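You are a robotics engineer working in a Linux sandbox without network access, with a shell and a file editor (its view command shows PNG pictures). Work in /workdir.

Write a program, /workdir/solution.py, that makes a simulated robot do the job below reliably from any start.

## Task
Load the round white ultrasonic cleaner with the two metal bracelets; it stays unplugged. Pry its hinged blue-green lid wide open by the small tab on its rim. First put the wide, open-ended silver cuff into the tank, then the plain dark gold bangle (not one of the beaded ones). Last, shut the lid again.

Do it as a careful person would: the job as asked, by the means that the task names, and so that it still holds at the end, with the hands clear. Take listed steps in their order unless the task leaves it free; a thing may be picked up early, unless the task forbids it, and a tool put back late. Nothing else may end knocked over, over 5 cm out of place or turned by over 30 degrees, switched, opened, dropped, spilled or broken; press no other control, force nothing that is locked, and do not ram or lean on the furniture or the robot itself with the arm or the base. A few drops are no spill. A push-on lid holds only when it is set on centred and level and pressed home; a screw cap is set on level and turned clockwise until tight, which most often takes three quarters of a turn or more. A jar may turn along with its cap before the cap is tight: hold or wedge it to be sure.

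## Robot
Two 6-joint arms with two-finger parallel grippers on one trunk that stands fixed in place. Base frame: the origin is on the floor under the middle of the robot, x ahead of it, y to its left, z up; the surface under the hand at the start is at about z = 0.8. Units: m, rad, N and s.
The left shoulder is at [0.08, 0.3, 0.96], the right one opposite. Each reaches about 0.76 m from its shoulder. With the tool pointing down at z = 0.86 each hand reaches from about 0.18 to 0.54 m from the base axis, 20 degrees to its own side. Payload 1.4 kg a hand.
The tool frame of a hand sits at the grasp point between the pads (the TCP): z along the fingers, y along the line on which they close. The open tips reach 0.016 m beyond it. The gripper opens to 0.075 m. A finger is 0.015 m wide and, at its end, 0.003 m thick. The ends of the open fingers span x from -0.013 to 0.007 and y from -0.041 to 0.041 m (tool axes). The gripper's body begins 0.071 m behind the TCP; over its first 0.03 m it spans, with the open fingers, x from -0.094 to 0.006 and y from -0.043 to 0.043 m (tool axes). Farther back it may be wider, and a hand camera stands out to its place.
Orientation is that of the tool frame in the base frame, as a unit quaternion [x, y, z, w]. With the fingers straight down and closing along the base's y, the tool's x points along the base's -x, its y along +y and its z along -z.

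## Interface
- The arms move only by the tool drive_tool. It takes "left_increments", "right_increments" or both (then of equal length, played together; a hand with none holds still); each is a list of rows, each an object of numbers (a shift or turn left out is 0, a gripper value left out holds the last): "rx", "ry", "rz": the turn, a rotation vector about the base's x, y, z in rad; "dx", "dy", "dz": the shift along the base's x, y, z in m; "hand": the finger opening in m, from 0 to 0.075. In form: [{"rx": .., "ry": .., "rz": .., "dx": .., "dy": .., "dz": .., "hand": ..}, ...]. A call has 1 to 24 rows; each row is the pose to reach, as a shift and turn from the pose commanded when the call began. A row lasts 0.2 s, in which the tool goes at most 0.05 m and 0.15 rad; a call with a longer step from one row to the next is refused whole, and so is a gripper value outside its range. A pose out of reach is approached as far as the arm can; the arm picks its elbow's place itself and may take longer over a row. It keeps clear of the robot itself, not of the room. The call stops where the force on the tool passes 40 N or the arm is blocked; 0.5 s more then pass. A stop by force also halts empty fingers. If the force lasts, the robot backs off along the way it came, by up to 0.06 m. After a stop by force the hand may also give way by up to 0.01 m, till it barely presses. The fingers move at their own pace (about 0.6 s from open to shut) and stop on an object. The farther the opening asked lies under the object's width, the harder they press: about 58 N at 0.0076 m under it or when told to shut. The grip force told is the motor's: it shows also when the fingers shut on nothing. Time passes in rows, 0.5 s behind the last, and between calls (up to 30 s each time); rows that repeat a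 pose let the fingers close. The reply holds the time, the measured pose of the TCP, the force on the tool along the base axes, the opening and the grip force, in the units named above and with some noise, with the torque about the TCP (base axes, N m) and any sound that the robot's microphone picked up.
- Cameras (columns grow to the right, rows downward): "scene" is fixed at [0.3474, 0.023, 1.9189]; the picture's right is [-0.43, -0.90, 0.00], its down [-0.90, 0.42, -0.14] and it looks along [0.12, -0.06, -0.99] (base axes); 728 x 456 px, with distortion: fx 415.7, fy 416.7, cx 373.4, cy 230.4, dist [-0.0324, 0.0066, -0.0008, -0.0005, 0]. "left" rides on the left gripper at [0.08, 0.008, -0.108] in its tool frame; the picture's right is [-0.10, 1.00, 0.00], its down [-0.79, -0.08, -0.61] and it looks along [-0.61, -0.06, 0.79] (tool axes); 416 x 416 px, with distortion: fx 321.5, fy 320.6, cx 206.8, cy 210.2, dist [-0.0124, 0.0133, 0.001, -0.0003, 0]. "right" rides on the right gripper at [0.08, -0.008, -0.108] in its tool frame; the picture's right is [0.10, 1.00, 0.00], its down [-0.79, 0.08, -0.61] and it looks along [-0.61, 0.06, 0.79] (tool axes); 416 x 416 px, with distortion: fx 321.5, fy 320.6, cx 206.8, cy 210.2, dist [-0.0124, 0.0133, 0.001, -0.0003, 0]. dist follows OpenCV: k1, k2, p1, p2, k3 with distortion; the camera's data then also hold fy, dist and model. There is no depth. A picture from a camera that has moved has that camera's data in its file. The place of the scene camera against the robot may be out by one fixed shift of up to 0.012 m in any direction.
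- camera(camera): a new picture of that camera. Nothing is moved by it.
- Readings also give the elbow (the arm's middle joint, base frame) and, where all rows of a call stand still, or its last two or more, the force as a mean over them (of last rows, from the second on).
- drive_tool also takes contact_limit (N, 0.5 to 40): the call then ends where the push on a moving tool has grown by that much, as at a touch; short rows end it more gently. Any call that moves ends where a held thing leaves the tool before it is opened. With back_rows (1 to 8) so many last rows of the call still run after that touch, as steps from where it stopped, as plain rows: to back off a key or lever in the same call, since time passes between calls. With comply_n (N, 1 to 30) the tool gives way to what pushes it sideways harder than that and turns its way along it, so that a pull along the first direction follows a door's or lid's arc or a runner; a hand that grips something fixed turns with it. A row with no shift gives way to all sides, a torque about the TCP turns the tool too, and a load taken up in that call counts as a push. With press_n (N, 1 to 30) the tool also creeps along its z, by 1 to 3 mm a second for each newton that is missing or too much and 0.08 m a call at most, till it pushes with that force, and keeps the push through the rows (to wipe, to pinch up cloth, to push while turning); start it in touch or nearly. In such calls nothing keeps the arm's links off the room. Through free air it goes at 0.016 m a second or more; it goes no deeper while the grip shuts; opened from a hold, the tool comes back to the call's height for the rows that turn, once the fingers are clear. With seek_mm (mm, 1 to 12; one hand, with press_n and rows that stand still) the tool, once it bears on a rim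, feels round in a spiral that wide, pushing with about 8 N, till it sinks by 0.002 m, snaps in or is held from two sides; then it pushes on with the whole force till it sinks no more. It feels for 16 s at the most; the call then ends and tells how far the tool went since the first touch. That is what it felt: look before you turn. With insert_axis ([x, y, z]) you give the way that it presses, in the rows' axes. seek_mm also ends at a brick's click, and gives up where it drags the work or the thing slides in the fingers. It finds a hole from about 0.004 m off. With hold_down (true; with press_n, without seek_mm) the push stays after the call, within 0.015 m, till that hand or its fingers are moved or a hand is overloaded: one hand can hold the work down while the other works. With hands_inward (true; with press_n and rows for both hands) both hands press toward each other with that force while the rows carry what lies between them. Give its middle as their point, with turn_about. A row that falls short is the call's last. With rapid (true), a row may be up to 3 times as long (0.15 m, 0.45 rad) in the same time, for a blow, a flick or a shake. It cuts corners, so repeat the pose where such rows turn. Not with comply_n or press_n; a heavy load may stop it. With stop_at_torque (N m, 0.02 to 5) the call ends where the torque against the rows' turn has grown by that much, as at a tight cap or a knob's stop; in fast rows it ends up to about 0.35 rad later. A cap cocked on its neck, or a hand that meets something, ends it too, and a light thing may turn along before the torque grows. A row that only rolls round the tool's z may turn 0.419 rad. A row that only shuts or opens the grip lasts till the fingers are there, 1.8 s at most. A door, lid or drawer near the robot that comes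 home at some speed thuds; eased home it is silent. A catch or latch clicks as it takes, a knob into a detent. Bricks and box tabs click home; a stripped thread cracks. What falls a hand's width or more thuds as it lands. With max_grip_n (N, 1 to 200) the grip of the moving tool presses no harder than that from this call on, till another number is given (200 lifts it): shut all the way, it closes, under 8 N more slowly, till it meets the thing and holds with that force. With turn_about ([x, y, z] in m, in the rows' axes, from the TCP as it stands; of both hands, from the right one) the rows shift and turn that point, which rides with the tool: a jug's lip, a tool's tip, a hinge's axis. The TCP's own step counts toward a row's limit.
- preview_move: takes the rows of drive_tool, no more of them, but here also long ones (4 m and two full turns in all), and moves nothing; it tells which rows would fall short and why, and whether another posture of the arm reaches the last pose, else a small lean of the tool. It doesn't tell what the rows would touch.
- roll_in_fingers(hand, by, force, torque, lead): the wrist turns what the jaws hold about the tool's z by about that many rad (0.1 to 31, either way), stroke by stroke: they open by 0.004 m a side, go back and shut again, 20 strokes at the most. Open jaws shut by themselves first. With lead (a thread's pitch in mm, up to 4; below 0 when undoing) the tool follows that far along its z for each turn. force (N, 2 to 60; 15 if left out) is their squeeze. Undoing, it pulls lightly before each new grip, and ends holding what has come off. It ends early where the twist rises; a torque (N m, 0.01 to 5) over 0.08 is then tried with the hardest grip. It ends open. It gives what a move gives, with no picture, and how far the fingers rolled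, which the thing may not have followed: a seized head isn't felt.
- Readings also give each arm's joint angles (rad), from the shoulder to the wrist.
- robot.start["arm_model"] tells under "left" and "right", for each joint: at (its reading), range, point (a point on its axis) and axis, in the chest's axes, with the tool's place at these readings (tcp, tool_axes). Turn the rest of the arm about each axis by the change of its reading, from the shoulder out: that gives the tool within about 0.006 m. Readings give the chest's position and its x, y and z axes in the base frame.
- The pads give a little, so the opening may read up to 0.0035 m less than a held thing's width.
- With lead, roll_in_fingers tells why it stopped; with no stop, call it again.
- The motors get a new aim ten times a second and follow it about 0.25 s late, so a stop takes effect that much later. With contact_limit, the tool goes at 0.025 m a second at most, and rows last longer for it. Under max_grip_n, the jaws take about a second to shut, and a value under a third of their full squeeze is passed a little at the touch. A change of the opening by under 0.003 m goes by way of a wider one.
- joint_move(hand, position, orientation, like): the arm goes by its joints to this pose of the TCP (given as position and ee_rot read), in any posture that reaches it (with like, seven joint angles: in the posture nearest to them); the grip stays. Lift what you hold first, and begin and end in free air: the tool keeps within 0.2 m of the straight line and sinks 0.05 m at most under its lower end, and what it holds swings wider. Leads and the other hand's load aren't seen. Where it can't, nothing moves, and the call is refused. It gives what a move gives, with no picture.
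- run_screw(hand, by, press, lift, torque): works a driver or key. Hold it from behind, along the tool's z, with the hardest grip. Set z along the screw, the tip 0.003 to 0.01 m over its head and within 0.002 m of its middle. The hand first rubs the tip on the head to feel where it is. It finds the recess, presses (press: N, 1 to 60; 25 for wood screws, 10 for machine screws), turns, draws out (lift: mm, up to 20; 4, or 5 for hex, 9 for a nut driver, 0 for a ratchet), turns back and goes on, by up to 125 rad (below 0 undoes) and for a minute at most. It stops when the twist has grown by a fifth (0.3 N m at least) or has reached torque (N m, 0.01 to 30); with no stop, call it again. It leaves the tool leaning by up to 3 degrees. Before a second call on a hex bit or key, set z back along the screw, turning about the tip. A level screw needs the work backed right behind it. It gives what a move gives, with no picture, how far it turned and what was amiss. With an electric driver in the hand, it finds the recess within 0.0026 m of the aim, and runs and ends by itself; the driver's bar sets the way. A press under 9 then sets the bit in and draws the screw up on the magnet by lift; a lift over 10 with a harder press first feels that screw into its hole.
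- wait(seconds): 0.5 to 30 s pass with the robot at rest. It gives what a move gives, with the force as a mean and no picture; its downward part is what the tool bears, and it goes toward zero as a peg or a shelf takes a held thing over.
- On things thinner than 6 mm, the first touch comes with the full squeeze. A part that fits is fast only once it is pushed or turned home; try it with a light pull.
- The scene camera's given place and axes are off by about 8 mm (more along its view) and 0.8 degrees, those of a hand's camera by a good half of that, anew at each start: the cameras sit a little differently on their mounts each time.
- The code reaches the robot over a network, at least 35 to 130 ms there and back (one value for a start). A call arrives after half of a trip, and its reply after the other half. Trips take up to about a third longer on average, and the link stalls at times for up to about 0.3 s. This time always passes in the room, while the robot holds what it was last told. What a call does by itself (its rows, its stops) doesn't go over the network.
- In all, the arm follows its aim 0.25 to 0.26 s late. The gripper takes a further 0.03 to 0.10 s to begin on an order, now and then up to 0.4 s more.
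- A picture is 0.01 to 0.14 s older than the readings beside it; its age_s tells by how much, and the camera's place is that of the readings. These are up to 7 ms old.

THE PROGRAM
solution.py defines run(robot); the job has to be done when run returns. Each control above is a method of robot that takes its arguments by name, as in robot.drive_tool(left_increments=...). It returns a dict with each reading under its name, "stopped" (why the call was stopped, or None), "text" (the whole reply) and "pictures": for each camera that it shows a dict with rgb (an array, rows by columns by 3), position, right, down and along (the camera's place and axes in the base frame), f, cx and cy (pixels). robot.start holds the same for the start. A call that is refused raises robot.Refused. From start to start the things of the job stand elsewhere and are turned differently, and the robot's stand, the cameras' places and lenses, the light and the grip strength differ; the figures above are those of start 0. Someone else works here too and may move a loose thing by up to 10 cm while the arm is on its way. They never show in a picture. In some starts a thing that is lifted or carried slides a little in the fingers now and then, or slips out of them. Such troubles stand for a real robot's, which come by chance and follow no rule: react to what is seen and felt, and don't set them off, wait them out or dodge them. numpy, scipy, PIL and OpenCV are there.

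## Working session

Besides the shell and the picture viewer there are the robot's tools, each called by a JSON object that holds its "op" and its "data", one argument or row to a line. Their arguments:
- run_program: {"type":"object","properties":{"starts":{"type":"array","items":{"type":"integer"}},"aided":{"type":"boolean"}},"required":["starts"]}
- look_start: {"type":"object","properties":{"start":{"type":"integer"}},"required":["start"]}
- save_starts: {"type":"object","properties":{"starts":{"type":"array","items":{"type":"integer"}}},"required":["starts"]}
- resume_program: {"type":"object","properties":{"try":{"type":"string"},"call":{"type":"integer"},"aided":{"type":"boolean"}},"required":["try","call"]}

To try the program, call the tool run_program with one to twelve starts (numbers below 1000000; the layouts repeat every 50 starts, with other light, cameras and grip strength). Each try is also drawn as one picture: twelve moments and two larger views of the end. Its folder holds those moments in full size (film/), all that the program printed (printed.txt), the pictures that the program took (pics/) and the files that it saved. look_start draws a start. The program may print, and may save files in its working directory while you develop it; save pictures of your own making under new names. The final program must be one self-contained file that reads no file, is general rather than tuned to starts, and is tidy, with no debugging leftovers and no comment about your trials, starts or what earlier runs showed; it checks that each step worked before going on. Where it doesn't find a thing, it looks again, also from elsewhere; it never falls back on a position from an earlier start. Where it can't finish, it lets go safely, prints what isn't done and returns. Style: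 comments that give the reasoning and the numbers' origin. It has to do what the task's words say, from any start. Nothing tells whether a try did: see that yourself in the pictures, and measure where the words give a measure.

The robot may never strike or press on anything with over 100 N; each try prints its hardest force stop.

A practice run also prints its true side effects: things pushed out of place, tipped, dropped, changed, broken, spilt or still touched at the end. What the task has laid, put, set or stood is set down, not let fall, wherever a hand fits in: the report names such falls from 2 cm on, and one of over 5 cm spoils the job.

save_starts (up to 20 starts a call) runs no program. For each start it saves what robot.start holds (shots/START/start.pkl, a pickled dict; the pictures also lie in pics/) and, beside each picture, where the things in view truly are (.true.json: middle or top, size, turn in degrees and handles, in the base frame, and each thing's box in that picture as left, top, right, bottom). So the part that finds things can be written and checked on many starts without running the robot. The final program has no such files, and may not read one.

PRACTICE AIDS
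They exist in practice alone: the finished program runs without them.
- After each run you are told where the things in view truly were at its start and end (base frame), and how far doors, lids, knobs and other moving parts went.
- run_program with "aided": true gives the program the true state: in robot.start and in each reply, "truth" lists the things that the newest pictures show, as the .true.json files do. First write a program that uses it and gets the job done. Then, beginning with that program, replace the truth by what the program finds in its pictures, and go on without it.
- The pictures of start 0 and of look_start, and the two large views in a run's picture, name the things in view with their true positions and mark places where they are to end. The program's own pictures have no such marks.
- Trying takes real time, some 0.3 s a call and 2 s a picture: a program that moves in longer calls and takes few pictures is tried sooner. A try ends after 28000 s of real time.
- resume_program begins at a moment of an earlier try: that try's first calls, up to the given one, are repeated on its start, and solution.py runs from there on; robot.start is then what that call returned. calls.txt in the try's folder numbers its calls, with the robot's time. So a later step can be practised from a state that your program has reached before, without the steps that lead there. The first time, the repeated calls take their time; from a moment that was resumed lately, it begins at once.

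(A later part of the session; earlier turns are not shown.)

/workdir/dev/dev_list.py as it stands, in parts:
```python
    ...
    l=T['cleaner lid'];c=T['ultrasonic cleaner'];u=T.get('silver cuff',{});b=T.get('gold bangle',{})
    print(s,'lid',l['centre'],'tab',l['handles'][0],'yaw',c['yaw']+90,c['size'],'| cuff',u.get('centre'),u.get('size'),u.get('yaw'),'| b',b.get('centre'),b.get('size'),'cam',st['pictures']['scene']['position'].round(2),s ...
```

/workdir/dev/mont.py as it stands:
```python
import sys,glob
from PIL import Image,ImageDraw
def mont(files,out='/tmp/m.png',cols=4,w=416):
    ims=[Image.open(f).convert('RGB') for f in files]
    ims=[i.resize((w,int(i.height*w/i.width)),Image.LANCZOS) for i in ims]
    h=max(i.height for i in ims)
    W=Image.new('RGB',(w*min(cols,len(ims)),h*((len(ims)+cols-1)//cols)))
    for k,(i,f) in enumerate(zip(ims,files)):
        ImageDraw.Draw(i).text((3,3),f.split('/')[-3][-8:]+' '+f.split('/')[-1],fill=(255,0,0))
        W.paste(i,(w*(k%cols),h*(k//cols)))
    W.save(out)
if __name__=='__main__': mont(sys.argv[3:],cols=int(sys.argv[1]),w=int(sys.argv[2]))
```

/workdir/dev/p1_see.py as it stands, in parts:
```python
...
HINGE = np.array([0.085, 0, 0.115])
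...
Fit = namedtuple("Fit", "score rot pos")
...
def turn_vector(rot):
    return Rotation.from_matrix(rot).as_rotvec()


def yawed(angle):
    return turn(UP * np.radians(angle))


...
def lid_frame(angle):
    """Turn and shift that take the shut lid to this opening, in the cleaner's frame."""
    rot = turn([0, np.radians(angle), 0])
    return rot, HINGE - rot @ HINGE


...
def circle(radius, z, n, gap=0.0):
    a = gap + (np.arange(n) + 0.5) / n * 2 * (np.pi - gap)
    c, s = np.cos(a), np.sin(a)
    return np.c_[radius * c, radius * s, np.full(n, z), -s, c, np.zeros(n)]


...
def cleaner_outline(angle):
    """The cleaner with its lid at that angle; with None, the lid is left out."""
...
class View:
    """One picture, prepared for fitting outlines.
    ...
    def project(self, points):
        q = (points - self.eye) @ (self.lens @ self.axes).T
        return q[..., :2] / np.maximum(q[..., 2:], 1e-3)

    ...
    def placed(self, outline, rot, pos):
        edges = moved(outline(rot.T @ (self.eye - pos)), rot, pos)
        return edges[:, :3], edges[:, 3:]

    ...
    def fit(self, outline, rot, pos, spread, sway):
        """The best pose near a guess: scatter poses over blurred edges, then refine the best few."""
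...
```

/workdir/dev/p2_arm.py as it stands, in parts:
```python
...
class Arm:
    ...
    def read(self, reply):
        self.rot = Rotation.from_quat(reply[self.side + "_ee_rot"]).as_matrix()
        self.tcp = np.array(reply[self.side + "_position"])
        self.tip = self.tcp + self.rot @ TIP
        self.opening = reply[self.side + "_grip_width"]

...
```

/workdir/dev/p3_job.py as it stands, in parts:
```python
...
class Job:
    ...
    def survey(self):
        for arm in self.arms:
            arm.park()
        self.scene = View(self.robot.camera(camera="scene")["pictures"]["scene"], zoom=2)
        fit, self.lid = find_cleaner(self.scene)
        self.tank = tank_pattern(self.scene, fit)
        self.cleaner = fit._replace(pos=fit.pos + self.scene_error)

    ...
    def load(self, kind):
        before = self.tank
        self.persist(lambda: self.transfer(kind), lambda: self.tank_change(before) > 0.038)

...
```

{"op": "run_program", "data": {
  "starts": [7,8,9,10,11,12,13,14,15,16,17,18],
  "aided": true
}}

```text
start 7: the program ran to its end; ended at 186 s after 119 calls; force stops 0; side effects: none; picture: runs/013_start7/film.png
truly, at the start (base frame, m): cleaner lid middle [0.509, 0.0, 0.916], turned to -0.0 degrees (shut 0.0, open 100.0); silver cuff middle [0.502, -0.145, 0.812], turned 151.0 degrees; gold bangle middle [0.476, 0.141, 0.806], turned 113.0 degrees; plain brass bar middle [0.595, 0.38, 0.803], turned -90.0 degrees; flower brooch middle [0.622, 0.195, 0.81], turned -90.0 degrees; repair tray middle [0.65, 0.2, 0.807], turned -90.0 degrees; cleaner start key middle [0.409, 0.0, 0.854], slid to -0.0 (shut 0.0, open 0.002); flower glass bead middle [0.694, -0.296, 0.808], turned 18.0 degrees; foil glass bead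 middle [0.697, -0.282, 0.809], turned -98.0 degrees; ultrasonic cleaner middle [0.493, 0.0, 0.855], turned -90.0 degrees; flat oval glass bead middle [0.705, -0.325, 0.807], turned -38.0 degrees; heart bead middle [0.706, -0.269, 0.806], turned -82.0 degrees; bronze coin bead middle [0.714, -0.285, 0.806], turned -115.0 degrees; sponge middle [0.64, 0.52, 0.816]; small heart bead middle [0.717, -0.299, 0.809], turned -20.0 degrees; faceted crystal bead middle [0.721, -0.329, 0.809], turned -100.0 degrees
truly, at the end (base frame, m): cleaner lid middle [0.509, 0.0, 0.916], turned to -0.0 degrees (shut 0.0, open 100.0); silver cuff middle [0.517, 0.016, 0.867], turned -174.0 degrees; cleaner tank top [0.51, 0.0, 0.855], turned -90.0 degrees; gold bangle middle [0.514, -0.012, 0.873], turned 119.0 degrees; plain brass bar middle [0.595, 0.38, 0.803], turned -90.0 degrees
truly, parts that move: cleaner lid turns from 0 (shut) to 100 (open) degrees: -0 at the start, -0 to 91.1 on the way, -0 at the end; cleaner start key slides from 0 (shut) to 2 (open) mm: -0 at the start, -0 to -0 on the way, -0 at the end
L0 L92 Looking again: the silver cuff is not where it was seen.
L92 t0.021 L92 t0.109 L92 t0.148 L0

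start 8: the program ran to its end; ended at 171 s after 108 calls; force stops 0; side effects: none; picture: runs/013_start8/film.png
truly, at the start (base frame, m): cleaner lid middle [0.509, -0.05, 0.916], turned to -0.0 degrees (shut 0.0, open 100.0); silver cuff middle [0.48, -0.237, 0.812], turned 30.0 degrees; gold bangle middle [0.505, 0.211, 0.806], turned -95.0 degrees; plain brass bar middle [0.595, 0.33, 0.803], turned -90.0 degrees; cleaner start key middle [0.409, -0.05, 0.854], slid to -0.0 (shut 0.0, open 0.002); ultrasonic cleaner middle [0.493, -0.05, 0.855], turned -90.0 degrees; flower brooch middle [0.622, 0.145, 0.81], turned -90.0 degrees; sponge middle [0.64, 0.47, 0.816]; repair tray middle [0.65, 0.15, 0.807], turned -90.0 degrees; flower glass bead middle [0.694, -0.346, 0.808], turned 18.0 degrees; foil glass bead middle [0.697, -0.332, 0.809], turned -98.0 degrees; heart bead middle [0.706, -0.319, 0.806], turned -82.0 degrees; flat oval glass bead middle [0.705, -0.375, 0.807], turned -38.0 degrees; bronze coin bead middle [0.714, -0.335, 0.806], turned -115.0 degrees; small heart bead middle [0.717, -0.349, 0.809], turned -20.0 degrees; faceted crystal bead middle [0.721, -0.379, 0.809], turned -100.0 degrees
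truly, at the end (base frame, m): cleaner lid middle [0.509, -0.05, 0.916], turned to -0.0 degrees (shut 0.0, open 100.0); silver cuff middle [0.519, -0.036, 0.867], turned 54.0 degrees; cleaner tank top [0.51, -0.05, 0.855], turned -90.0 degrees; gold bangle middle [0.507, -0.06, 0.877], turned -126.0 degrees
truly, parts that move: cleaner lid turns from 0 (shut) to 100 (open) degrees: -0 at the start, -0 to 95.3 on the way, -0 at the end; cleaner start key slides from 0 (shut) to 2 (open) mm: -0 at the start, -0 to -0 on the way, -0 at the end; glue remover spray trigger turns from 0 (shut) to 20 (open) degrees: -0 at the start, -0 to -0 on the way, -0 at the end
L0 L95 L95 t0.075 L95 t0.262 L0

start 9: the program ran to its end; ended at 176 s after 108 calls; force stops 0; side effects: none; picture: runs/013_start9/film.png
truly, at the start (base frame, m): cleaner lid middle [0.559, 0.0, 0.916], turned to -0.0 degrees (shut 0.0, open 100.0); silver cuff middle [0.418, -0.268, 0.812], turned -96.0 degrees; gold bangle middle [0.583, 0.199, 0.806], turned 13.0 degrees; plain brass bar middle [0.645, 0.38, 0.803], turned -90.0 degrees; flower brooch middle [0.672, 0.195, 0.81], turned -90.0 degrees; repair tray middle [0.7, 0.2, 0.807], turned -90.0 degrees; ultrasonic cleaner middle [0.543, 0.0, 0.855], turned -90.0 degrees; flower glass bead middle [0.744, -0.296, 0.808], turned 18.0 degrees; foil glass bead middle [0.747, -0.282, 0.809], turned -98.0 degrees; flat oval glass bead middle [0.755, -0.325, 0.807], turned -38.0 degrees; heart bead middle [0.756, -0.269, 0.806], turned -82.0 degrees; bronze coin bead middle [0.764, -0.285, 0.806], turned -115.0 degrees; small heart bead middle [0.767, -0.299, 0.809], turned -20.0 degrees; faceted crystal bead middle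 [0.771, -0.329, 0.809], turned -100.0 degrees; packet of two rings middle [0.786, -0.411, 0.817], turned -138.0 degrees; bead board middle [0.82, -0.3, 0.808], turned -90.0 degrees
truly, at the end (base frame, m): cleaner lid middle [0.559, 0.0, 0.916], turned to -0.0 degrees (shut 0.0, open 100.0); silver cuff middle [0.582, -0.005, 0.867], turned -62.0 degrees; cleaner tank top [0.56, 0.0, 0.855], turned -90.0 degrees; gold bangle middle [0.569, -0.014, 0.873], turned 7.0 degrees
truly, parts that move: cleaner lid turns from 0 (shut) to 100 (open) degrees: -0 at the start, -0 to 92.2 on the way, -0 at the end; cleaner start key slides from 0 (shut) to 2 (open) mm: -0 at the start, -0 to -0 on the way, -0 at the end
L0 L92 L90 t0.073 L90 t0.255 L0

start 10: the program ran to its end; ended at 140 s after 85 calls; force stops 0; side effects: none; picture: runs/013_start10/film.png
truly, at the start (base frame, m): cleaner lid middle [0.509, 0.05, 0.916], turned to -0.0 degrees (shut 0.0, open 100.0); silver cuff middle [0.504, -0.204, 0.812], turned 153.0 degrees; gold bangle middle [0.395, 0.319, 0.806], turned -19.0 degrees; flower brooch middle [0.622, 0.245, 0.81], turned -90.0 degrees; cleaner start key middle [0.409, 0.05, 0.854], slid to -0.0 (shut 0.0, open 0.002); plain brass bar middle [0.595, 0.43, 0.803], turned -90.0 degrees; ultrasonic cleaner middle [0.493, 0.05, 0.855], turned -90.0 degrees; repair tray middle [0.65, 0.25, 0.807], turned -90.0 degrees; head pin middle [0.689, -0.25, 0.814], turned 100.0 degrees; flower glass bead middle [0.694, -0.246, 0.808], turned 18.0 degrees; foil glass bead middle [0.697, -0.232, 0.809], turned -98.0 degrees; flat oval glass bead middle [0.705, -0.275, 0.807], turned -38.0 degrees; heart bead middle [0.706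, -0.219, 0.806], turned -82.0 degrees; bronze coin bead middle [0.714, -0.235, 0.806], turned -115.0 degrees; faceted crystal bead middle [0.721, -0.279, 0.809], turned -100.0 degrees; small heart bead middle [0.717, -0.249, 0.809], turned -20.0 degrees
truly, at the end (base frame, m): cleaner lid middle [0.509, 0.05, 0.916], turned to -0.0 degrees (shut 0.0, open 100.0); gold bangle middle [0.374, 0.368, 0.806], turned -16.0 degrees; plain brass bar middle [0.595, 0.43, 0.803], turned -90.0 degrees
truly, parts that move: cleaner lid turns from 0 (shut) to 100 (open) degrees: -0 at the start, -0 to 92.6 on the way, -0 at the end; cleaner start key slides from 0 (shut) to 2 (open) mm: -0 at the start, -0 to -0 on the way, -0 at the end
L1 L92 L92 t0.101 Looking again: the gold bangle is not where it was seen.
L92 t0.039 L0

start 11: the program ran to its end; ended at 190 s after 120 calls; force stops 0; side effects: none; picture: runs/013_start11/film.png
truly, at the start (base frame, m): cleaner lid middle [0.609, 0.0, 0.916], turned to -0.0 degrees (shut 0.0, open 100.0); silver cuff middle [0.514, -0.282, 0.812], turned 67.0 degrees; gold bangle middle [0.555, 0.216, 0.806], turned -139.0 degrees; plain brass bar middle [0.695, 0.38, 0.803], turned -90.0 degrees; cleaner start key middle [0.509, 0.0, 0.854], slid to -0.0 (shut 0.0, open 0.002); flower brooch middle [0.722, 0.195, 0.81], turned -90.0 degrees; ultrasonic cleaner middle [0.593, 0.0, 0.855], turned -90.0 degrees; repair tray middle [0.75, 0.2, 0.807], turned -90.0 degrees; flower glass bead middle [0.794, -0.296, 0.808], turned 18.0 degrees; foil glass bead middle [0.797, -0.282, 0.809], turned -98.0 degrees; sponge middle [0.74, 0.52, 0.816]; flat oval glass bead middle [0.805, -0.325, 0.807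], turned -38.0 degrees; heart bead middle [0.806, -0.269, 0.806], turned -82.0 degrees; bronze coin bead middle [0.814, -0.285, 0.806], turned -115.0 degrees; faceted crystal bead middle [0.821, -0.329, 0.809], turned -100.0 degrees
truly, at the end (base frame, m): cleaner lid middle [0.609, 0.0, 0.916], turned to -0.0 degrees (shut 0.0, open 100.0)
truly, parts that move: cleaner lid turns from 0 (shut) to 100 (open) degrees: -0 at the start, -0 to 94.5 on the way, -0 at the end; cleaner start key slides from 0 (shut) to 2 (open) mm: -0 at the start, -0 to -0 on the way, -0 at the end
L0 L95 L95 t0.085 Looking again: the gold bangle is not where it was seen.
L95 t0.014 L95 t0.231 L0

start 12: the program crashed; ended at 101 s after 50 calls; force stops 0; side effects: none; picture: runs/013_start12/film.png
truly, at the start (base frame, m): cleaner lid middle [0.609, 0.0, 0.916], turned to -0.0 degrees (shut 0.0, open 100.0); silver cuff middle [0.577, -0.295, 0.812], turned 18.0 degrees; gold bangle middle [0.529, 0.274, 0.806], turned -143.0 degrees; cleaner start key middle [0.509, 0.0, 0.854], slid to -0.0 (shut 0.0, open 0.002); plain brass bar middle [0.695, 0.38, 0.803], turned -90.0 degrees; flower brooch middle [0.722, 0.195, 0.81], turned -90.0 degrees; ultrasonic cleaner middle [0.593, 0.0, 0.855], turned -90.0 degrees; repair tray middle [0.75, 0.2, 0.807], turned -90.0 degrees; flower glass bead middle [0.794, -0.296, 0.808], turned 18.0 degrees; foil glass bead middle [0.797, -0.282, 0.809], turned -98.0 degrees; flat oval glass bead middle [0.805, -0.325, 0.807], turned -38.0 degrees; heart bead middle [0.806, -0.269, 0.806], turned -82.0 degrees; sponge middle [0.74, 0.52, 0.816]; bronze coin bead middle [0.814, -0.285, 0.806], turned -115.0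 degrees; small heart bead middle [0.817, -0.299, 0.809], turned -20.0 degrees; faceted crystal bead middle [0.821, -0.329, 0.809], turned -100.0 degrees
truly, at the end (base frame, m): cleaner lid middle [0.671, 0.001, 0.993], turned to 66.3 degrees (shut 0.0, open 100.0); silver cuff middle [0.577, -0.295, 0.812], turned 18.0 degrees; cleaner tank top [0.62, -0.001, 0.855], turned -87.0 degrees; gold bangle middle [0.529, 0.274, 0.806], turned -143.0 degrees; cleaner start key middle [0.52, -0.006, 0.854], slid to -0.0 (shut 0.0, open 0.002); plain brass bar middle [0.695, 0.38, 0.803], turned -90.0 degrees; flower brooch middle [0.722, 0.195, 0.81], turned -90.0 degrees; ultrasonic cleaner middle [0.603, -0.002, 0.855], turned -87.0 degrees
truly, parts that move: cleaner lid turns from 0 (shut) to 100 (open) degrees: -0 at the start, -0 to 84.5 on the way, 66.3 at the end; cleaner start key slides from 0 (shut) to 2 (open) mm: -0 at the start, -0 to -0 on the way, -0 at the end
L2 L0 Looking again: the cleaner is not where it was seen.
L0 Looking again: the cleaner is not where it was seen.
L0 Looking again: the cleaner is not where it was seen.
L0 Looking again: the cleaner is not where it was seen.
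L0 Looking again: the cleaner is not where it was seen.
L0 Traceback (most recent call last):
  File "<frozen runpy>", line 203, in _run_module_as_main
  File "<frozen runpy>", line 88, in _run_code
  File "solution.py", line 896, in run
    try: _run(_Robot(robot))
         ~~~~^^^^^^^^^^^^^^^
  File "solution.py", line 843, in run
    job.open_lid()
    ~~~~~~~~~~~~^^
  File "solution.py", line 785, in open_lid
    self.persist(lambda: self.swing_lid(WIDE_OPEN), lambda: self.lid > WIDE_OPEN - 10)
    ~~~~~~~~~~~~^^^^^^^^^^^^^^^^^^^^^^^^^^^^^^^^^^^^^^^^^^^^^^^^^^^^^^^^^^^^^^^^^^^^^^
  File "solution.py", line 717, in persist
    raise Trouble("six attempts failed")
<run_path>.Trouble: six attempts failed

start 13: the program ran to its end; ended at 147 s after 87 calls; force stops 0; side effects: none; picture: runs/013_start13/film.png
truly, at the start (base frame, m): cleaner lid middle [0.559, 0.0, 0.916], turned to -0.0 degrees (shut 0.0, open 100.0); silver cuff middle [0.418, -0.183, 0.812], turned -126.0 degrees; gold bangle middle [0.481, 0.133, 0.806], turned 171.0 degrees; plain brass bar middle [0.645, 0.38, 0.803], turned -90.0 degrees; flower brooch middle [0.672, 0.195, 0.81], turned -90.0 degrees; cleaner start key middle [0.459, 0.0, 0.854], slid to -0.0 (shut 0.0, open 0.002); repair tray middle [0.7, 0.2, 0.807], turned -90.0 degrees; ultrasonic cleaner middle [0.543, 0.0, 0.855], turned -90.0 degrees; flower glass bead middle [0.744, -0.296, 0.808], turned 18.0 degrees; foil glass bead middle [0.747, -0.282, 0.809], turned -98.0 degrees; flat oval glass bead middle [0.755, -0.325, 0.807], turned -38.0 degrees; heart bead middle [0.756, -0.269, 0.806], turned -82.0 degrees; sponge middle [0.69, 0.52, 0.816]; bronze coin bead middle [0.764, -0.285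, 0.806], turned -115.0 degrees; small heart bead middle [0.767, -0.299, 0.809], turned -20.0 degrees; faceted crystal bead middle [0.771, -0.329, 0.809], turned -100.0 degrees
truly, at the end (base frame, m): cleaner lid middle [0.559, 0.0, 0.916], turned to -0.0 degrees (shut 0.0, open 100.0); gold bangle middle [0.572, 0.124, 0.806], turned -172.0 degrees
truly, parts that move: cleaner lid turns from 0 (shut) to 100 (open) degrees: -0 at the start, -0 to 93.8 on the way, -0 at the end; cleaner start key slides from 0 (shut) to 2 (open) mm: -0 at the start, -0 to -0 on the way, -0 at the end
L0 L95 L95 t0.099 Looking again: the gold bangle is not where it was seen.
L95 t0.038 !! 81 ['heard: thud']
L0

start 14: the program ran to its end; ended at 167 s after 107 calls; force stops 0; side effects: none; picture: runs/013_start14/film.png
truly, at the start (base frame, m): cleaner lid middle [0.559, -0.05, 0.916], turned to -0.0 degrees (shut 0.0, open 100.0); silver cuff middle [0.404, -0.238, 0.812], turned 22.0 degrees; gold bangle middle [0.494, 0.211, 0.806], turned -25.0 degrees; cleaner start key middle [0.459, -0.05, 0.854], slid to -0.0 (shut 0.0, open 0.002); plain brass bar middle [0.645, 0.33, 0.803], turned -90.0 degrees; ultrasonic cleaner middle [0.543, -0.05, 0.855], turned -90.0 degrees; flower brooch middle [0.672, 0.145, 0.81], turned -90.0 degrees; sponge middle [0.69, 0.47, 0.816]; repair tray middle [0.7, 0.15, 0.807], turned -90.0 degrees; flower glass bead middle [0.744, -0.346, 0.808], turned 18.0 degrees; flat oval glass bead middle [0.755, -0.375, 0.807], turned -38.0 degrees; bronze coin bead middle [0.764, -0.335, 0.806], turned -115.0 degrees; faceted crystal bead middle [0.771, -0.379, 0.809], turned -100.0 degrees; water jug middle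 [0.82, 0.33, 0.872], turned 0.0 degrees; packet of two rings middle [0.786, -0.461, 0.817], turned -138.0 degrees; oval clasp middle [0.816, -0.317, 0.813], turned -85.0 degrees
truly, at the end (base frame, m): cleaner lid middle [0.559, -0.05, 0.916], turned to -0.0 degrees (shut 0.0, open 100.0); silver cuff middle [0.566, -0.031, 0.867], turned 42.0 degrees; cleaner tank top [0.56, -0.05, 0.855], turned -90.0 degrees; gold bangle middle [0.563, -0.058, 0.876], turned -39.0 degrees
truly, parts that move: cleaner lid turns from 0 (shut) to 100 (open) degrees: -0 at the start, -0 to 92.8 on the way, -0 at the end; cleaner start key slides from 0 (shut) to 2 (open) mm: -0 at the start, -0 to -0 on the way, -0 at the end
L1 L94 L94 t0.131 L94 t0.292 !! 101 ['heard: thud']
L1

start 15: the program crashed; ended at 134 s after 45 calls; force stops 0; side effects: none; picture: runs/013_start15/film.png
truly, at the start (base frame, m): cleaner lid middle [0.509, 0.0, 0.916], turned to -0.0 degrees (shut 0.0, open 100.0); silver cuff middle [0.447, -0.251, 0.812], turned -20.0 degrees; gold bangle middle [0.506, 0.168, 0.806], turned 90.0 degrees; plain brass bar middle [0.595, 0.38, 0.803], turned -90.0 degrees; flower brooch middle [0.622, 0.195, 0.81], turned -90.0 degrees; repair tray middle [0.65, 0.2, 0.807], turned -90.0 degrees; cleaner start key middle [0.409, 0.0, 0.854], slid to -0.0 (shut 0.0, open 0.002); flower glass bead middle [0.694, -0.296, 0.808], turned 18.0 degrees; foil glass bead middle [0.697, -0.282, 0.809], turned -98.0 degrees; ultrasonic cleaner middle [0.493, 0.0, 0.855], turned -90.0 degrees; flat oval glass bead middle [0.705, -0.325, 0.807], turned -38.0 degrees; heart bead middle [0.706, -0.269, 0.806], turned -82.0 degrees; bronze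 coin bead middle [0.714, -0.285, 0.806], turned -115.0 degrees; small heart bead middle [0.717, -0.299, 0.809], turned -20.0 degrees; faceted crystal bead middle [0.721, -0.329, 0.809], turned -100.0 degrees; packet of two rings middle [0.736, -0.411, 0.817], turned -138.0 degrees
truly, at the end (base frame, m): cleaner lid middle [0.509, 0.0, 0.916], turned to -0.0 degrees (shut 0.0, open 100.0); silver cuff middle [0.447, -0.251, 0.812], turned -20.0 degrees; gold bangle middle [0.506, 0.168, 0.806], turned 90.0 degrees; plain brass bar middle [0.595, 0.38, 0.803], turned -90.0 degrees
truly, parts that move: cleaner lid turns from 0 (shut) to 100 (open) degrees: -0 at the start, -0 to -0 on the way, -0 at the end; cleaner start key slides from 0 (shut) to 2 (open) mm: -0 at the start, -0 to -0 on the way, -0 at the end
L0 Looking again: the cleaner is not where it was seen.
L0 Looking again: the cleaner is not where it was seen.
L0 Looking again: the cleaner is not where it was seen.
L0 Looking again: the cleaner is not where it was seen.
L0 Looking again: the cleaner is not where it was seen.
L0 Looking again: the cleaner is not where it was seen.
L0 Traceback (most recent call last):
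  File "<frozen runpy>", line 203, in _run_module_as_main
  File "<frozen runpy>", line 88, in _run_code
  File "solution.py", line 896, in run
    try: _run(_Robot(robot))
         ~~~~^^^^^^^^^^^^^^^
  File "solution.py", line 843, in run
    job.open_lid()
    ~~~~~~~~~~~~^^
  File "solution.py", line 785, in open_lid
    self.persist(lambda: self.swing_lid(WIDE_OPEN), lambda: self.lid > WIDE_OPEN - 10)
    ~~~~~~~~~~~~^^^^^^^^^^^^^^^^^^^^^^^^^^^^^^^^^^^^^^^^^^^^^^^^^^^^^^^^^^^^^^^^^^^^^^
  File "solution.py", line 717, in persist
    raise Trouble("six attempts failed")
<run_path>.Trouble: six attempts failed

start 16: the program ran to its end; ended at 168 s after 110 calls; force stops 0; side effects: none; picture: runs/013_start16/film.png
truly, at the start (base frame, m): cleaner lid middle [0.509, 0.0, 0.916], turned to -0.0 degrees (shut 0.0, open 100.0); silver cuff middle [0.426, -0.241, 0.812], turned 133.0 degrees; gold bangle middle [0.465, 0.283, 0.806], turned -92.0 degrees; plain brass bar middle [0.595, 0.38, 0.803], turned -90.0 degrees; flower brooch middle [0.622, 0.195, 0.81], turned -90.0 degrees; repair tray middle [0.65, 0.2, 0.807], turned -90.0 degrees; cleaner start key middle [0.409, 0.0, 0.854], slid to -0.0 (shut 0.0, open 0.002); flower glass bead middle [0.694, -0.296, 0.808], turned 18.0 degrees; foil glass bead middle [0.697, -0.282, 0.809], turned -98.0 degrees; flat oval glass bead middle [0.705, -0.325, 0.807], turned -38.0 degrees; heart bead middle [0.706, -0.269, 0.806], turned -82.0 degrees; ultrasonic cleaner middle [0.493, 0.0, 0.855], turned -90.0 degrees; bronze coin bead middle [0.714, -0.285, 0.806], turned -115.0 degrees; small heart bead middle [0.717, -0.299, 0.809], turned -20.0 degrees; faceted crystal bead middle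 [0.721, -0.329, 0.809], turned -100.0 degrees; sponge middle [0.64, 0.52, 0.816]
truly, at the end (base frame, m): cleaner lid middle [0.509, 0.0, 0.916], turned to -0.0 degrees (shut 0.0, open 100.0); silver cuff middle [0.523, 0.012, 0.867], turned 160.0 degrees; cleaner tank top [0.51, 0.0, 0.855], turned -90.0 degrees; gold bangle middle [0.511, -0.011, 0.873], turned -106.0 degrees
truly, parts that move: cleaner lid turns from 0 (shut) to 100 (open) degrees: -0 at the start, -0 to 94.1 on the way, -0 at the end; cleaner start key slides from 0 (shut) to 2 (open) mm: -0 at the start, -0 to -0 on the way, -0 at the end; glue remover spray trigger turns from 0 (shut) to 20 (open) degrees: -0 at the start, -0 to -0 on the way, -0 at the end
L0 L92 L95 t0.081 L95 t0.159 L0

start 17: the program ran to its end; ended at 179 s after 108 calls; force stops 0; side effects: none; picture: runs/013_start17/film.png
truly, at the start (base frame, m): cleaner lid middle [0.509, 0.05, 0.916], turned to -0.0 degrees (shut 0.0, open 100.0); silver cuff middle [0.475, -0.205, 0.812], turned -21.0 degrees; gold bangle middle [0.454, 0.345, 0.806], turned -43.0 degrees; flower brooch middle [0.622, 0.245, 0.81], turned -90.0 degrees; plain brass bar middle [0.595, 0.43, 0.803], turned -90.0 degrees; repair tray middle [0.65, 0.25, 0.807], turned -90.0 degrees; ultrasonic cleaner middle [0.493, 0.05, 0.855], turned -90.0 degrees; flower glass bead middle [0.694, -0.246, 0.808], turned 18.0 degrees; foil glass bead middle [0.697, -0.232, 0.809], turned -98.0 degrees; flat oval glass bead middle [0.705, -0.275, 0.807], turned -38.0 degrees; heart bead middle [0.706, -0.219, 0.806], turned -82.0 degrees; bronze coin bead middle [0.714, -0.235, 0.806], turned -115.0 degrees; faceted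 crystal bead middle [0.721, -0.279, 0.809], turned -100.0 degrees; small heart bead middle [0.717, -0.249, 0.809], turned -20.0 degrees; packet of two rings middle [0.736, -0.361, 0.817], turned -138.0 degrees; ultrasonic cleaner cord middle [0.671, 0.067, 0.818]
truly, at the end (base frame, m): cleaner lid middle [0.509, 0.05, 0.916], turned to -0.0 degrees (shut 0.0, open 100.0); plain brass bar middle [0.595, 0.43, 0.803], turned -90.0 degrees
truly, parts that move: cleaner lid turns from 0 (shut) to 100 (open) degrees: -0 at the start, -0 to 92.7 on the way, -0 at the end; cleaner start key slides from 0 (shut) to 2 (open) mm: -0 at the start, -0 to -0 on the way, -0 at the end; glue remover spray trigger turns from 0 (shut) to 20 (open) degrees: -0 at the start, -0 to -0 on the way, -0 at the end
L1 L93 L93 t0.074 L93 t0.298 !! 102 ['heard: thud']
L1

start 18: the program ran to its end; ended at 166 s after 107 calls; force stops 0; side effects: none; picture: runs/013_start18/film.png
truly, at the start (base frame, m): cleaner lid middle [0.609, 0.05, 0.916], turned to -0.0 degrees (shut 0.0, open 100.0); silver cuff middle [0.617, -0.2, 0.812], turned 170.0 degrees; gold bangle middle [0.457, 0.285, 0.806], turned -11.0 degrees; cleaner start key middle [0.509, 0.05, 0.854], slid to -0.0 (shut 0.0, open 0.002); ultrasonic cleaner middle [0.593, 0.05, 0.855], turned -90.0 degrees; plain brass bar middle [0.695, 0.43, 0.803], turned -90.0 degrees; flower brooch middle [0.722, 0.245, 0.81], turned -90.0 degrees; repair tray middle [0.75, 0.25, 0.807], turned -90.0 degrees; flat oval glass bead middle [0.805, -0.275, 0.807], turned -38.0 degrees; bronze coin bead middle [0.814, -0.235, 0.806], turned -115.0 degrees; faceted crystal bead middle [0.821, -0.279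, 0.809], turned -100.0 degrees; sponge middle [0.74, 0.57, 0.816]; ultrasonic cleaner cord middle [0.771, 0.067, 0.818]; packet of two rings middle [0.836, -0.361, 0.817], turned -138.0 degrees
truly, at the end (base frame, m): cleaner lid middle [0.609, 0.05, 0.916], turned to -0.0 degrees (shut 0.0, open 100.0)
truly, parts that move: cleaner lid turns from 0 (shut) to 100 (open) degrees: -0 at the start, -0 to 92.7 on the way, -0 at the end; cleaner start key slides from 0 (shut) to 2 (open) mm: -0 at the start, -0 to -0 on the way, -0 at the end
L1 L93 L93 t0.117 L93 t0.172 L1
```

```bash
cd /workdir/runs && f(){ sed 's/  */ /g; s/| *$//' | cut -c1-170; }; sed -n 6,30p 013_start12/trace.txt | f; echo; sed -n 6,11p 013_start15/trace.txt | f; for s in 13 14 17; do echo; tail -n 21 013_start$s/trace.txt | head -16 | grep -v -e cam | f; done; python3 ../dev/mont.py 4 450 013_start12/fit04* 013_start15/fit03* $(for s in 13 14 17; do ls 013_start$s/fit* | tail -n 2; done)
```

```text
 survey 2 0.8901116693786132 [0.62196999 0.00041329 0.80045825]
l aim [0.444 0.04 0.967] [-23. 76. 89.] err [-2. -0. 4.] w 0.0499 | lid -0.0 
 rest [-2. -0. 4.]
 cam 7 left | lid -0.0 
 FIT 3 cleaner 0.78 [ -7.3 18.8 -18.9] [4.3 1.4 0.8]
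l aim [0.494 0.021 0.928] [-22. 76. 89.] err [-4. 2. -1.] w 0.0499 | lid -0.0 
 rest [-3. 2. -1.]
l aim [0.497 0.019 0.928] [-22. 76. 89.] err [-2. 1. 0.] w 0.0499 | lid -0.0 
 rest [-2. 2. -0.]
 cam 12 left | lid -0.0 
 FIT 4 cleaner 0.68 [-2.1 10.4 -2.6] [ 3.2 0.8 -0.5]
l aim [0.539 0.006 0.915] [-22. 76. 89.] err [-5. -2. 7.] w 0.0499 | lid -0.0 u[0.599, -0.002, 0.855]-89.0/0 
 rest [-5. -2. 8.]
l aim [0.543 0.007 0.909] [-22. 76. 89.] err [-2. 1. 4.] w 0.0499 | lid -0.0 u[0.602, -0.003, 0.855]-88.0/0 
l aim [0.732 0.025 1.072] [-47. 85. -1.] err [-2. -1. 16.] w 0.0499 | lid 84.5 
l aim [0.677 0.083 1.079] [-47. 85. -1.] err [ -0. -2. -10.] w 0.0499 | lid 66.3 u[0.603, -0.002, 0.855]-87.0/0 
 rest [ -1. -1. -14.]
 cam 21 left | lid 66.3 
l aim [0.2 0.5 0.97] [55. 0. 0.] err [-1. -1. -0.] w 0.0499 | lid 66.3 
 cam 24 scene | lid 66.3 
 survey 0 0.6857338528909473 [0.62952486 0.00452245 0.79695391]
l aim [ 0.808 -0.034 0.958] [158. 76. 90.] err [-385. 336. 10.] w 0.0499 | lid 66.3 
 rest [-385. 336. 10.]
 cam 27 left | lid 66.3 
 FIT 5 cleaner 0.0 [0. 0. 0.] [-0. 0. 0.]

 survey 0 0.7582079642784912 [0.53643888 0.00203793 0.80645681]
l aim [0.358 0.038 0.967] [-21. 76. 90.] err [0. 1. 4.] w 0.0499 | lid -0.0 
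 rest [0. 1. 4.]
 cam 7 left | lid -0.0 
 FIT 3 cleaner 0.49 [ 12.2 -15.9 56.7] [-2.3 2.2 2.5]
l aim [0.2 0.5 0.97] [55. 0. 0.] err [-1. -1. -1.] w 0.0499 | lid -0.0 

l aim [0.616 0.04 1.09 ] [-48. 76. 6.] err [-3. 4. -1.] w 0.05 | lid 93.8 
 rest [-3. 4. -1.]
 FIT 13 lid 1.18 [-3. -3.3 1.3] [-0.8 0.6 -0.1]
l aim [ 0.67 -0.018 1.07 ] [-48. 76. 6.] err [0. 2. 7.] w 0.05 | lid 93.8 
 rest [0. 2. 7.]
l aim [ 0.669 -0.019 1.064] [-48. 76. 6.] err [1. 2. 8.] w 0.05 | lid 93.8 
 rest [1. 2. 8.]
l aim [0.484 0.002 0.965] [-26. 76. 85.] err [2. 0. 4.] w 0.05 | lid 13.7 
 rest [2. 0. 4.]
 FIT 14 cleaner 0.91 [-0.8 -4.3 -4. ] [-1.7 2.1 2.2]
 !! 81 ['heard: thud']
l aim [ 0.486 -0.002 0.912] [-21. 76. 90.] err [-1. 1. 2.] w 0.05 | lid -0.0 
l aim [0.414 0.026 0.932] [-21. 76. 90.] err [ 2. -2. -4.] w 0.05 | lid -0.0 

r aim [ 0.604 -0.089 1.101] [47. 76. -8.] err [-2. -1. 2.] w 0.0502 | lid 92.8 
 rest [-2. -1. 2.]
 FIT 16 lid 1.15 [0.2 5. 0.8] [ 1. -0. -0.1]
r aim [ 0.659 -0.03 1.083] [47. 76. -8.] err [-1. -1. 5.] w 0.0502 | lid 92.8 
 rest [-1. -1. 5.]
r aim [ 0.66 -0.029 1.079] [47. 76. -8.] err [-1. -2. 7.] w 0.0502 | lid 92.8 
 rest [-1. -1. 7.]
r aim [ 0.476 -0.048 0.978] [ 26. 76. -85.] err [0. 1. 2.] w 0.0502 | lid 13.5 
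 rest [-0. 2. 2.]
 FIT 17 cleaner 0.87 [ 0.6 4.9 -0.1] [ 3.2 0.1 -2.4]
 !! 101 ['heard: thud']
r aim [ 0.473 -0.047 0.927] [ 20. 76. -90.] err [2. 1. 4.] w 0.0502 | lid -0.0 
r aim [ 0.4 -0.074 0.946] [ 20. 76. -90.] err [3. 3. 1.] w 0.0502 | lid -0.0 

l aim [0.56 0.09 1.101] [-47. 76. 9.] err [-1. 1. 2.] w 0.0496 | lid 92.7 
 rest [-1. 1. 2.]
 FIT 16 lid 1.18 [3.3 2.9 0.2] [ 1.3 -0.2 1.1]
l aim [0.617 0.03 1.079] [-45. 76. 9.] err [-1. 2. 4.] w 0.0496 | lid 92.7 
 rest [-1. 2. 4.]
l aim [0.617 0.028 1.076] [-45. 76. 9.] err [-0. 2. 5.] w 0.0496 | lid 92.7 
 rest [-0. 2. 5.]
l aim [0.436 0.043 0.974] [-24. 76. 85.] err [1. 0. 3.] w 0.0499 | lid 13.1 
 rest [1. 0. 3.]
 FIT 17 cleaner 0.73 [-0.4 3.4 1.6] [ 0.2 -1. -0.1]
 !! 102 ['heard: thud']
l aim [0.429 0.044 0.923] [-21. 76. 90.] err [ 0. -1. 3.] w 0.0496 | lid -0.0 
l aim [0.357 0.072 0.943] [-21. 76. 90.] err [ 2. -3. 2.] w 0.0496 | lid -0.0 Traceback (most recent call last):
  File "/workdir/runs/../dev/mont.py", line 12, in <module>
    if __name__=='__main__': mont(sys.argv[3:],cols=int(sys.argv[1]),w=int(sys.argv[2]))
                             ~~~~^^^^^^^^^^^^^^^^^^^^^^^^^^^^^^^^^^^^^^^^^^^^^^^^^^^^^^^
  File "/workdir/runs/../dev/mont.py", line 9, in mont
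    ImageDraw.Draw(i).text((3,3),f.split('/')[-3][-8:]+' '+f.split('/')[-1],fill=(255,0,0))
                                 ~~~~~~~~~~~~^^^^
IndexError: list index out of range
```

View /tmp/m.png

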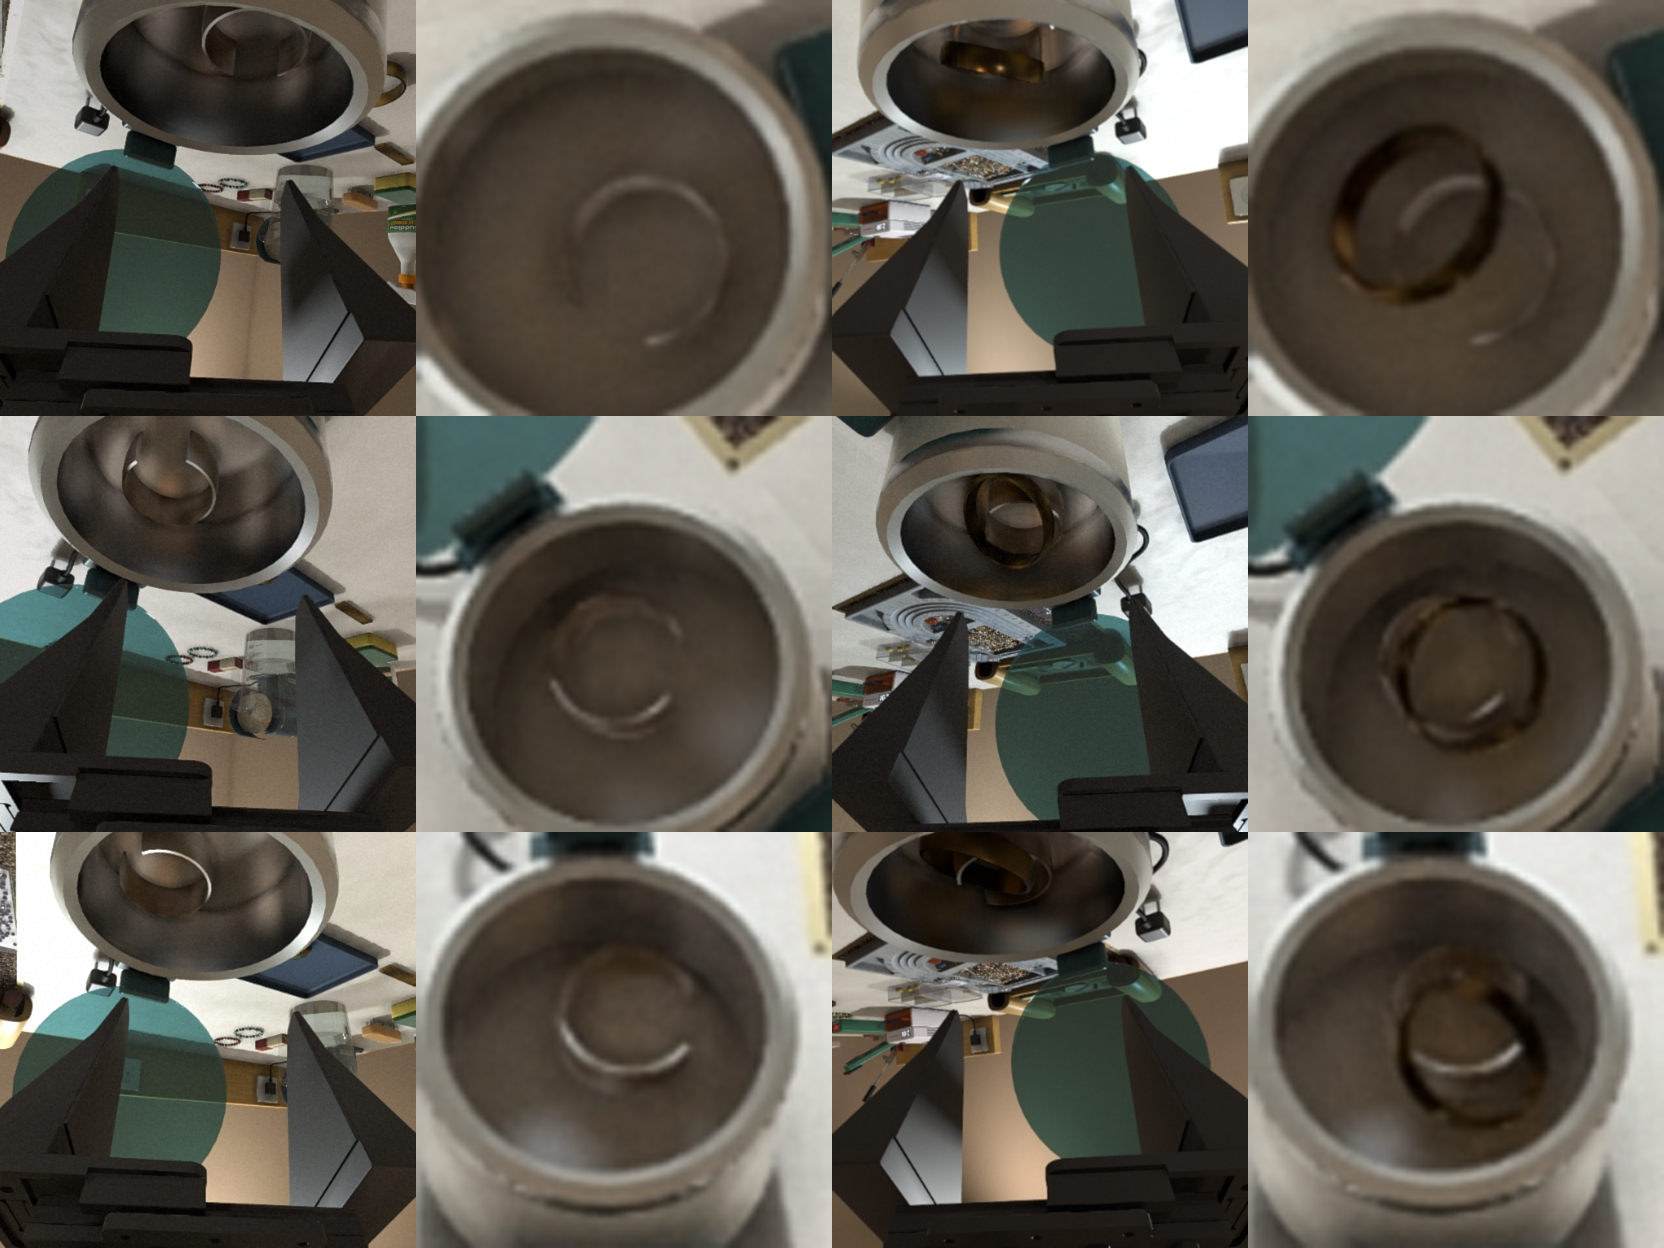

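```bash
cd /workdir; python3 dev/mont.py 3 480 runs/013_start12/fit0[34]* runs/013_start15/fit03* $(for s in 13 14 17; do ls runs/013_start$s/fit* | tail -n 1; done)
```

```text
(no output)
```

View /tmp/m.png

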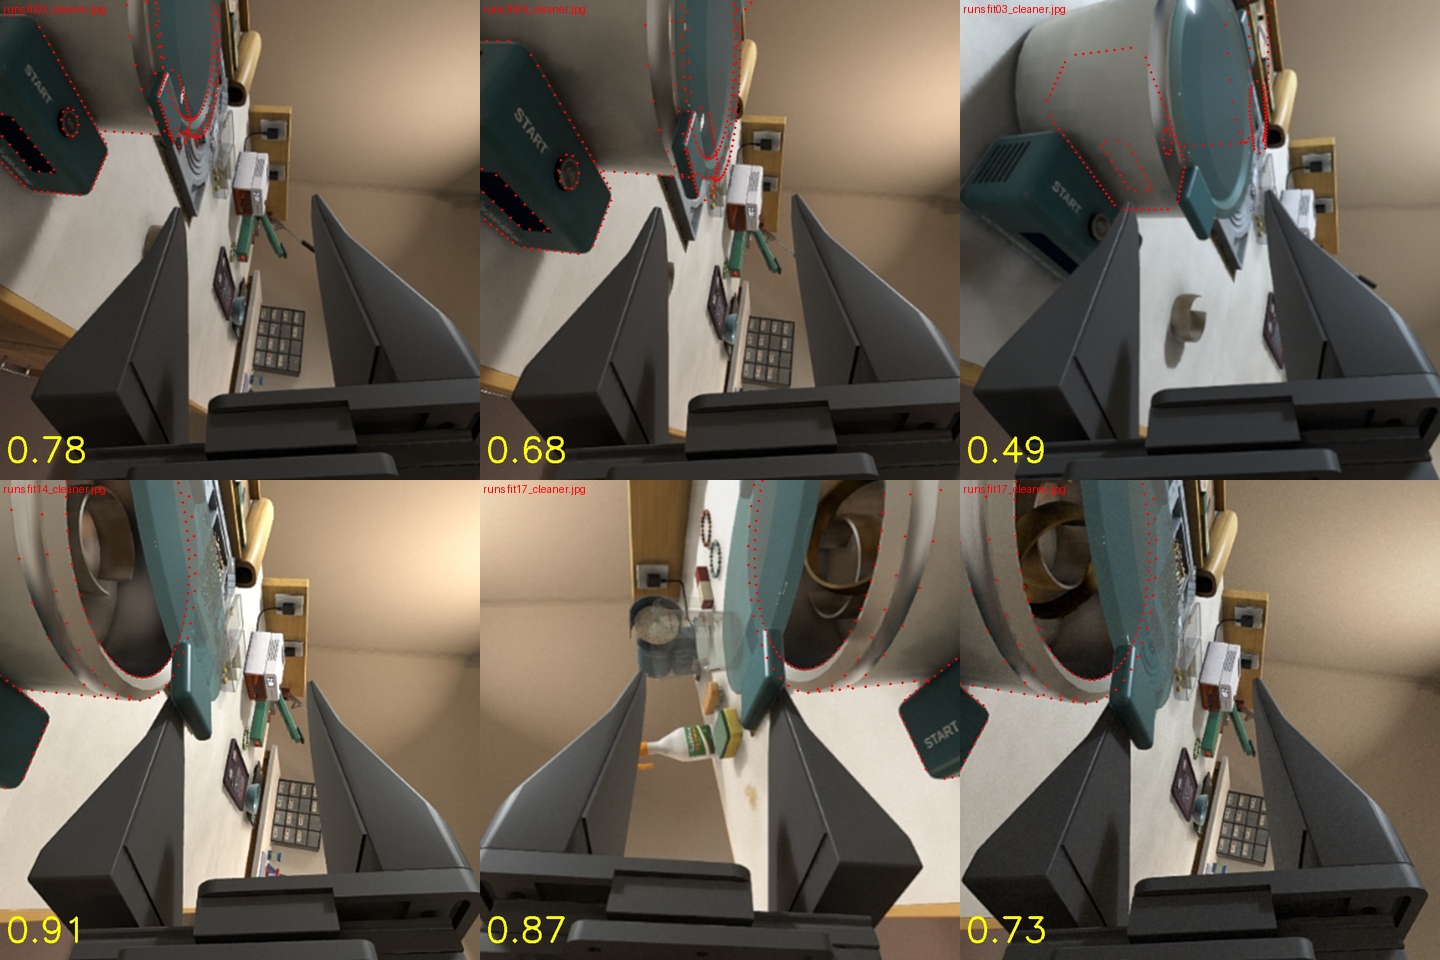

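```bash
cd /workdir/dev && cat > data2.py <<'E'
import sys,pickle,json,time,glob,os
exec(''.join(open(f'/workdir/dev/{p}.py').read() for p in ('p1_see','p2_arm','p3_job')))
np.set_printoptions(precision=3,suppress=True,linewidth=200)
def shots(*pats,scene=False):
    """yield (run, call, arm, view, truth)"""
    for f in sorted(sum((glob.glob(f'/workdir/runs/{a}/log.pkl') for a in pats),[])):
        L=pickle.load(open(f,'rb'));T={}
        class R:
            start=L[0][2]
        arms={} if scene else {h:Arm(R,h) for h in ('left','right')}
        for i,(n,k,r) in enumerate(L):
            for t in r.get('truth',[]): T[t['name']]=t
            if 'left_position' in r:
                for a in arms.values(): a.read(r)
            if n=='camera' and scene and k['camera']=='scene': yield f[14:-8],i,None,View(r['pictures']['scene'],zoom=2),dict(T)
            if n=='camera' and not scene and k['camera']!='scene':
                R.camera=staticmethod(lambda camera,r=r:r);a=arms[k['camera']];yield f[14:-8],i,a,a.look,dict(T)
def true_cleaner(T):
    c=T['ultrasonic cleaner'];rot=yawed(c['yaw']+90)
    return Fit(1,rot,np.array(T['cleaner lid']['pivot'])-rot@HINGE)
def overlay(v,o,f,txt=''):
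    im=cv2.resize(v.rgb,None,fx=2,fy=2,interpolation=cv2.INTER_CUBIC)
    for u in v.project(v.placed(o,f.rot,f.pos)[0]): cv2.circle(im,tuple((np.clip(u*2+.5,-99,9999)*4).astype(int).tolist()),6,(255,0,0),-1,cv2.LINE_AA,2)
    cv2.putText(im,f'{f.score:.2f} {txt}',(10,800),0,1.3,(255,255,0),3);return im[...,::-1]
E
cat > t10.py <<'E'
from data2 import *
for run,i,a,look,T in shots('013_start1[0-8]','013_start7'):
    ang=T['cleaner lid']['now']
    if abs(a.opening-.05)>.002 or ang>30: continue
    c=true_cleaner(T)
    if np.linalg.norm((a.tip-c.pos)[:2])>0.15: continue
    v=look();ang=0 if ang<1 else ang;out=[]
    for o in ([cleaner_outline(ang),cleaner_outline(None)] if ang else [cleaner_outline(0)]):
        f=v.fit(o,c.rot,c.pos,.015,3)
        p=f.rot.T@(a.tip-a.sign*a.opening/2*a.rot[:,1]-f.pos)
        out+=['%.2f'%f.score,((p-HINGE)@lid_frame(ang)[0]*1000).round(1),np.degrees(turn_vector(f.rot)).round(1)]
    print(run,i,ang,*out,(a.camera_place*1000).round(1))
E
python3 t10.py; head -2 ../runs/013_start12/trace.txt
```

```text
013_start10 12 0 0.98 [-217.1   14.    -0.8] [-5.1  0.3  1.9] [  80.7    3.8 -111. ]
013_start10 78 14.3 0.77 [-169.1    4.4   -4.9] [-4.8  0.1  1.2] 0.88 [-166.6    2.6   -7.1] [-4.3  0.   2.1] [  80.7    3.8 -111. ]
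013_start11 12 0 0.90 [-217.3   18.    -6.7] [-1.6 -0.2  1.1] [  78.7    8.8 -103.9]
013_start11 113 14.0 0.38 [-180.7   31.3  -34.7] [ 2.2  0.5 -0.2] 0.74 [-170.5   -0.6   -6.8] [-1.6 -0.3  1. ] [  78.7    8.8 -103.9]
013_start12 12 0 0.89 [-213.9   14.     2.1] [ 3.   0.4 -0. ] [  78.9    4.1 -106.2]
013_start13 12 0 0.99 [-215.7   17.5   -4.1] [-1.9  1.6  1.2] [  81.5    6.6 -106.8]
013_start13 80 13.7 0.80 [-176.1    5.2   -3.7] [-2.   2.3  0.7] 0.91 [-173.4    2.7   -5.6] [-1.6  2.   1.3] [  81.5    6.6 -106.8]
013_start13 84 0 0.97 [-237.5   26.8   -6. ] [-2.   1.5  1. ] [  81.5    6.6 -106.8]
013_start14 12 0 0.93 [-219.3  -17.5   -1.5] [ 4.   0.2 -0.9] [  78.6   -4.3 -108.5]
013_start14 100 13.5 0.79 [-170.5    4.2   -6.4] [ 5.  -1.9 -0.2] 0.87 [-171.6    1.2   -7.2] [ 3.2  0.1 -1.7] [  78.6   -4.3 -108.5]
013_start16 10 0 0.94 [-216.9  -22.2   -5.6] [ 7.5 -1.2 -4.1] [  77.7  -11.9 -111.3]
013_start16 103 15.1 0.62 [-161.8   13.2   -8.7] [ 7.4 -3.5 -2.1] 0.32 [-180.6   -8.8    4.1] [ 0.8  2.1 -1.5] [  77.7  -11.9 -111.3]
013_start17 12 0 0.97 [-215.2   16.5   -5.2] [ 0.2 -0.3  1.3] [  79.1   11.8 -106.3]
013_start17 101 13.1 0.37 [-163.5   21.4  -32.7] [ 2.5  1.6 -0.1] 0.73 [-166.7   -3.3   -5.1] [ 0.3 -0.9  0.8] [  79.1   11.8 -106.3]
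013_start18 12 0 0.97 [-216.1   18.5   -4.2] [-2.7 -1.4  2.4] [  77.8    3.6 -104. ]
013_start18 100 13.7 0.76 [-169.7    1.8   -4.7] [-2.6 -1.2  1.8] 0.70 [-173.3    5.1   -3.5] [-2.1  0.4  1.7] [  77.8    3.6 -104. ]
013_start7 12 0 0.95 [-216.8   17.8   -3.9] [-3.6 -1.7  1.9] [  77.3    9.  -101.7]
013_start7 112 13.8 0.78 [-169.2    3.    -6.4] [ 5.4 -1.3 -0.9] 0.75 [-170.3    0.4   -6.9] [ 3.8  0.6 -2.3] [  71.9   -5.9 -107. ]
   FIT 1 fingers 1.35 [-0.6  4.2  0.2] [-0.1 -0.   0.1]
   FIT 2 fingers 1.38 [ 3.4  1.2 -3.1] [-0. -0.  0.]
```

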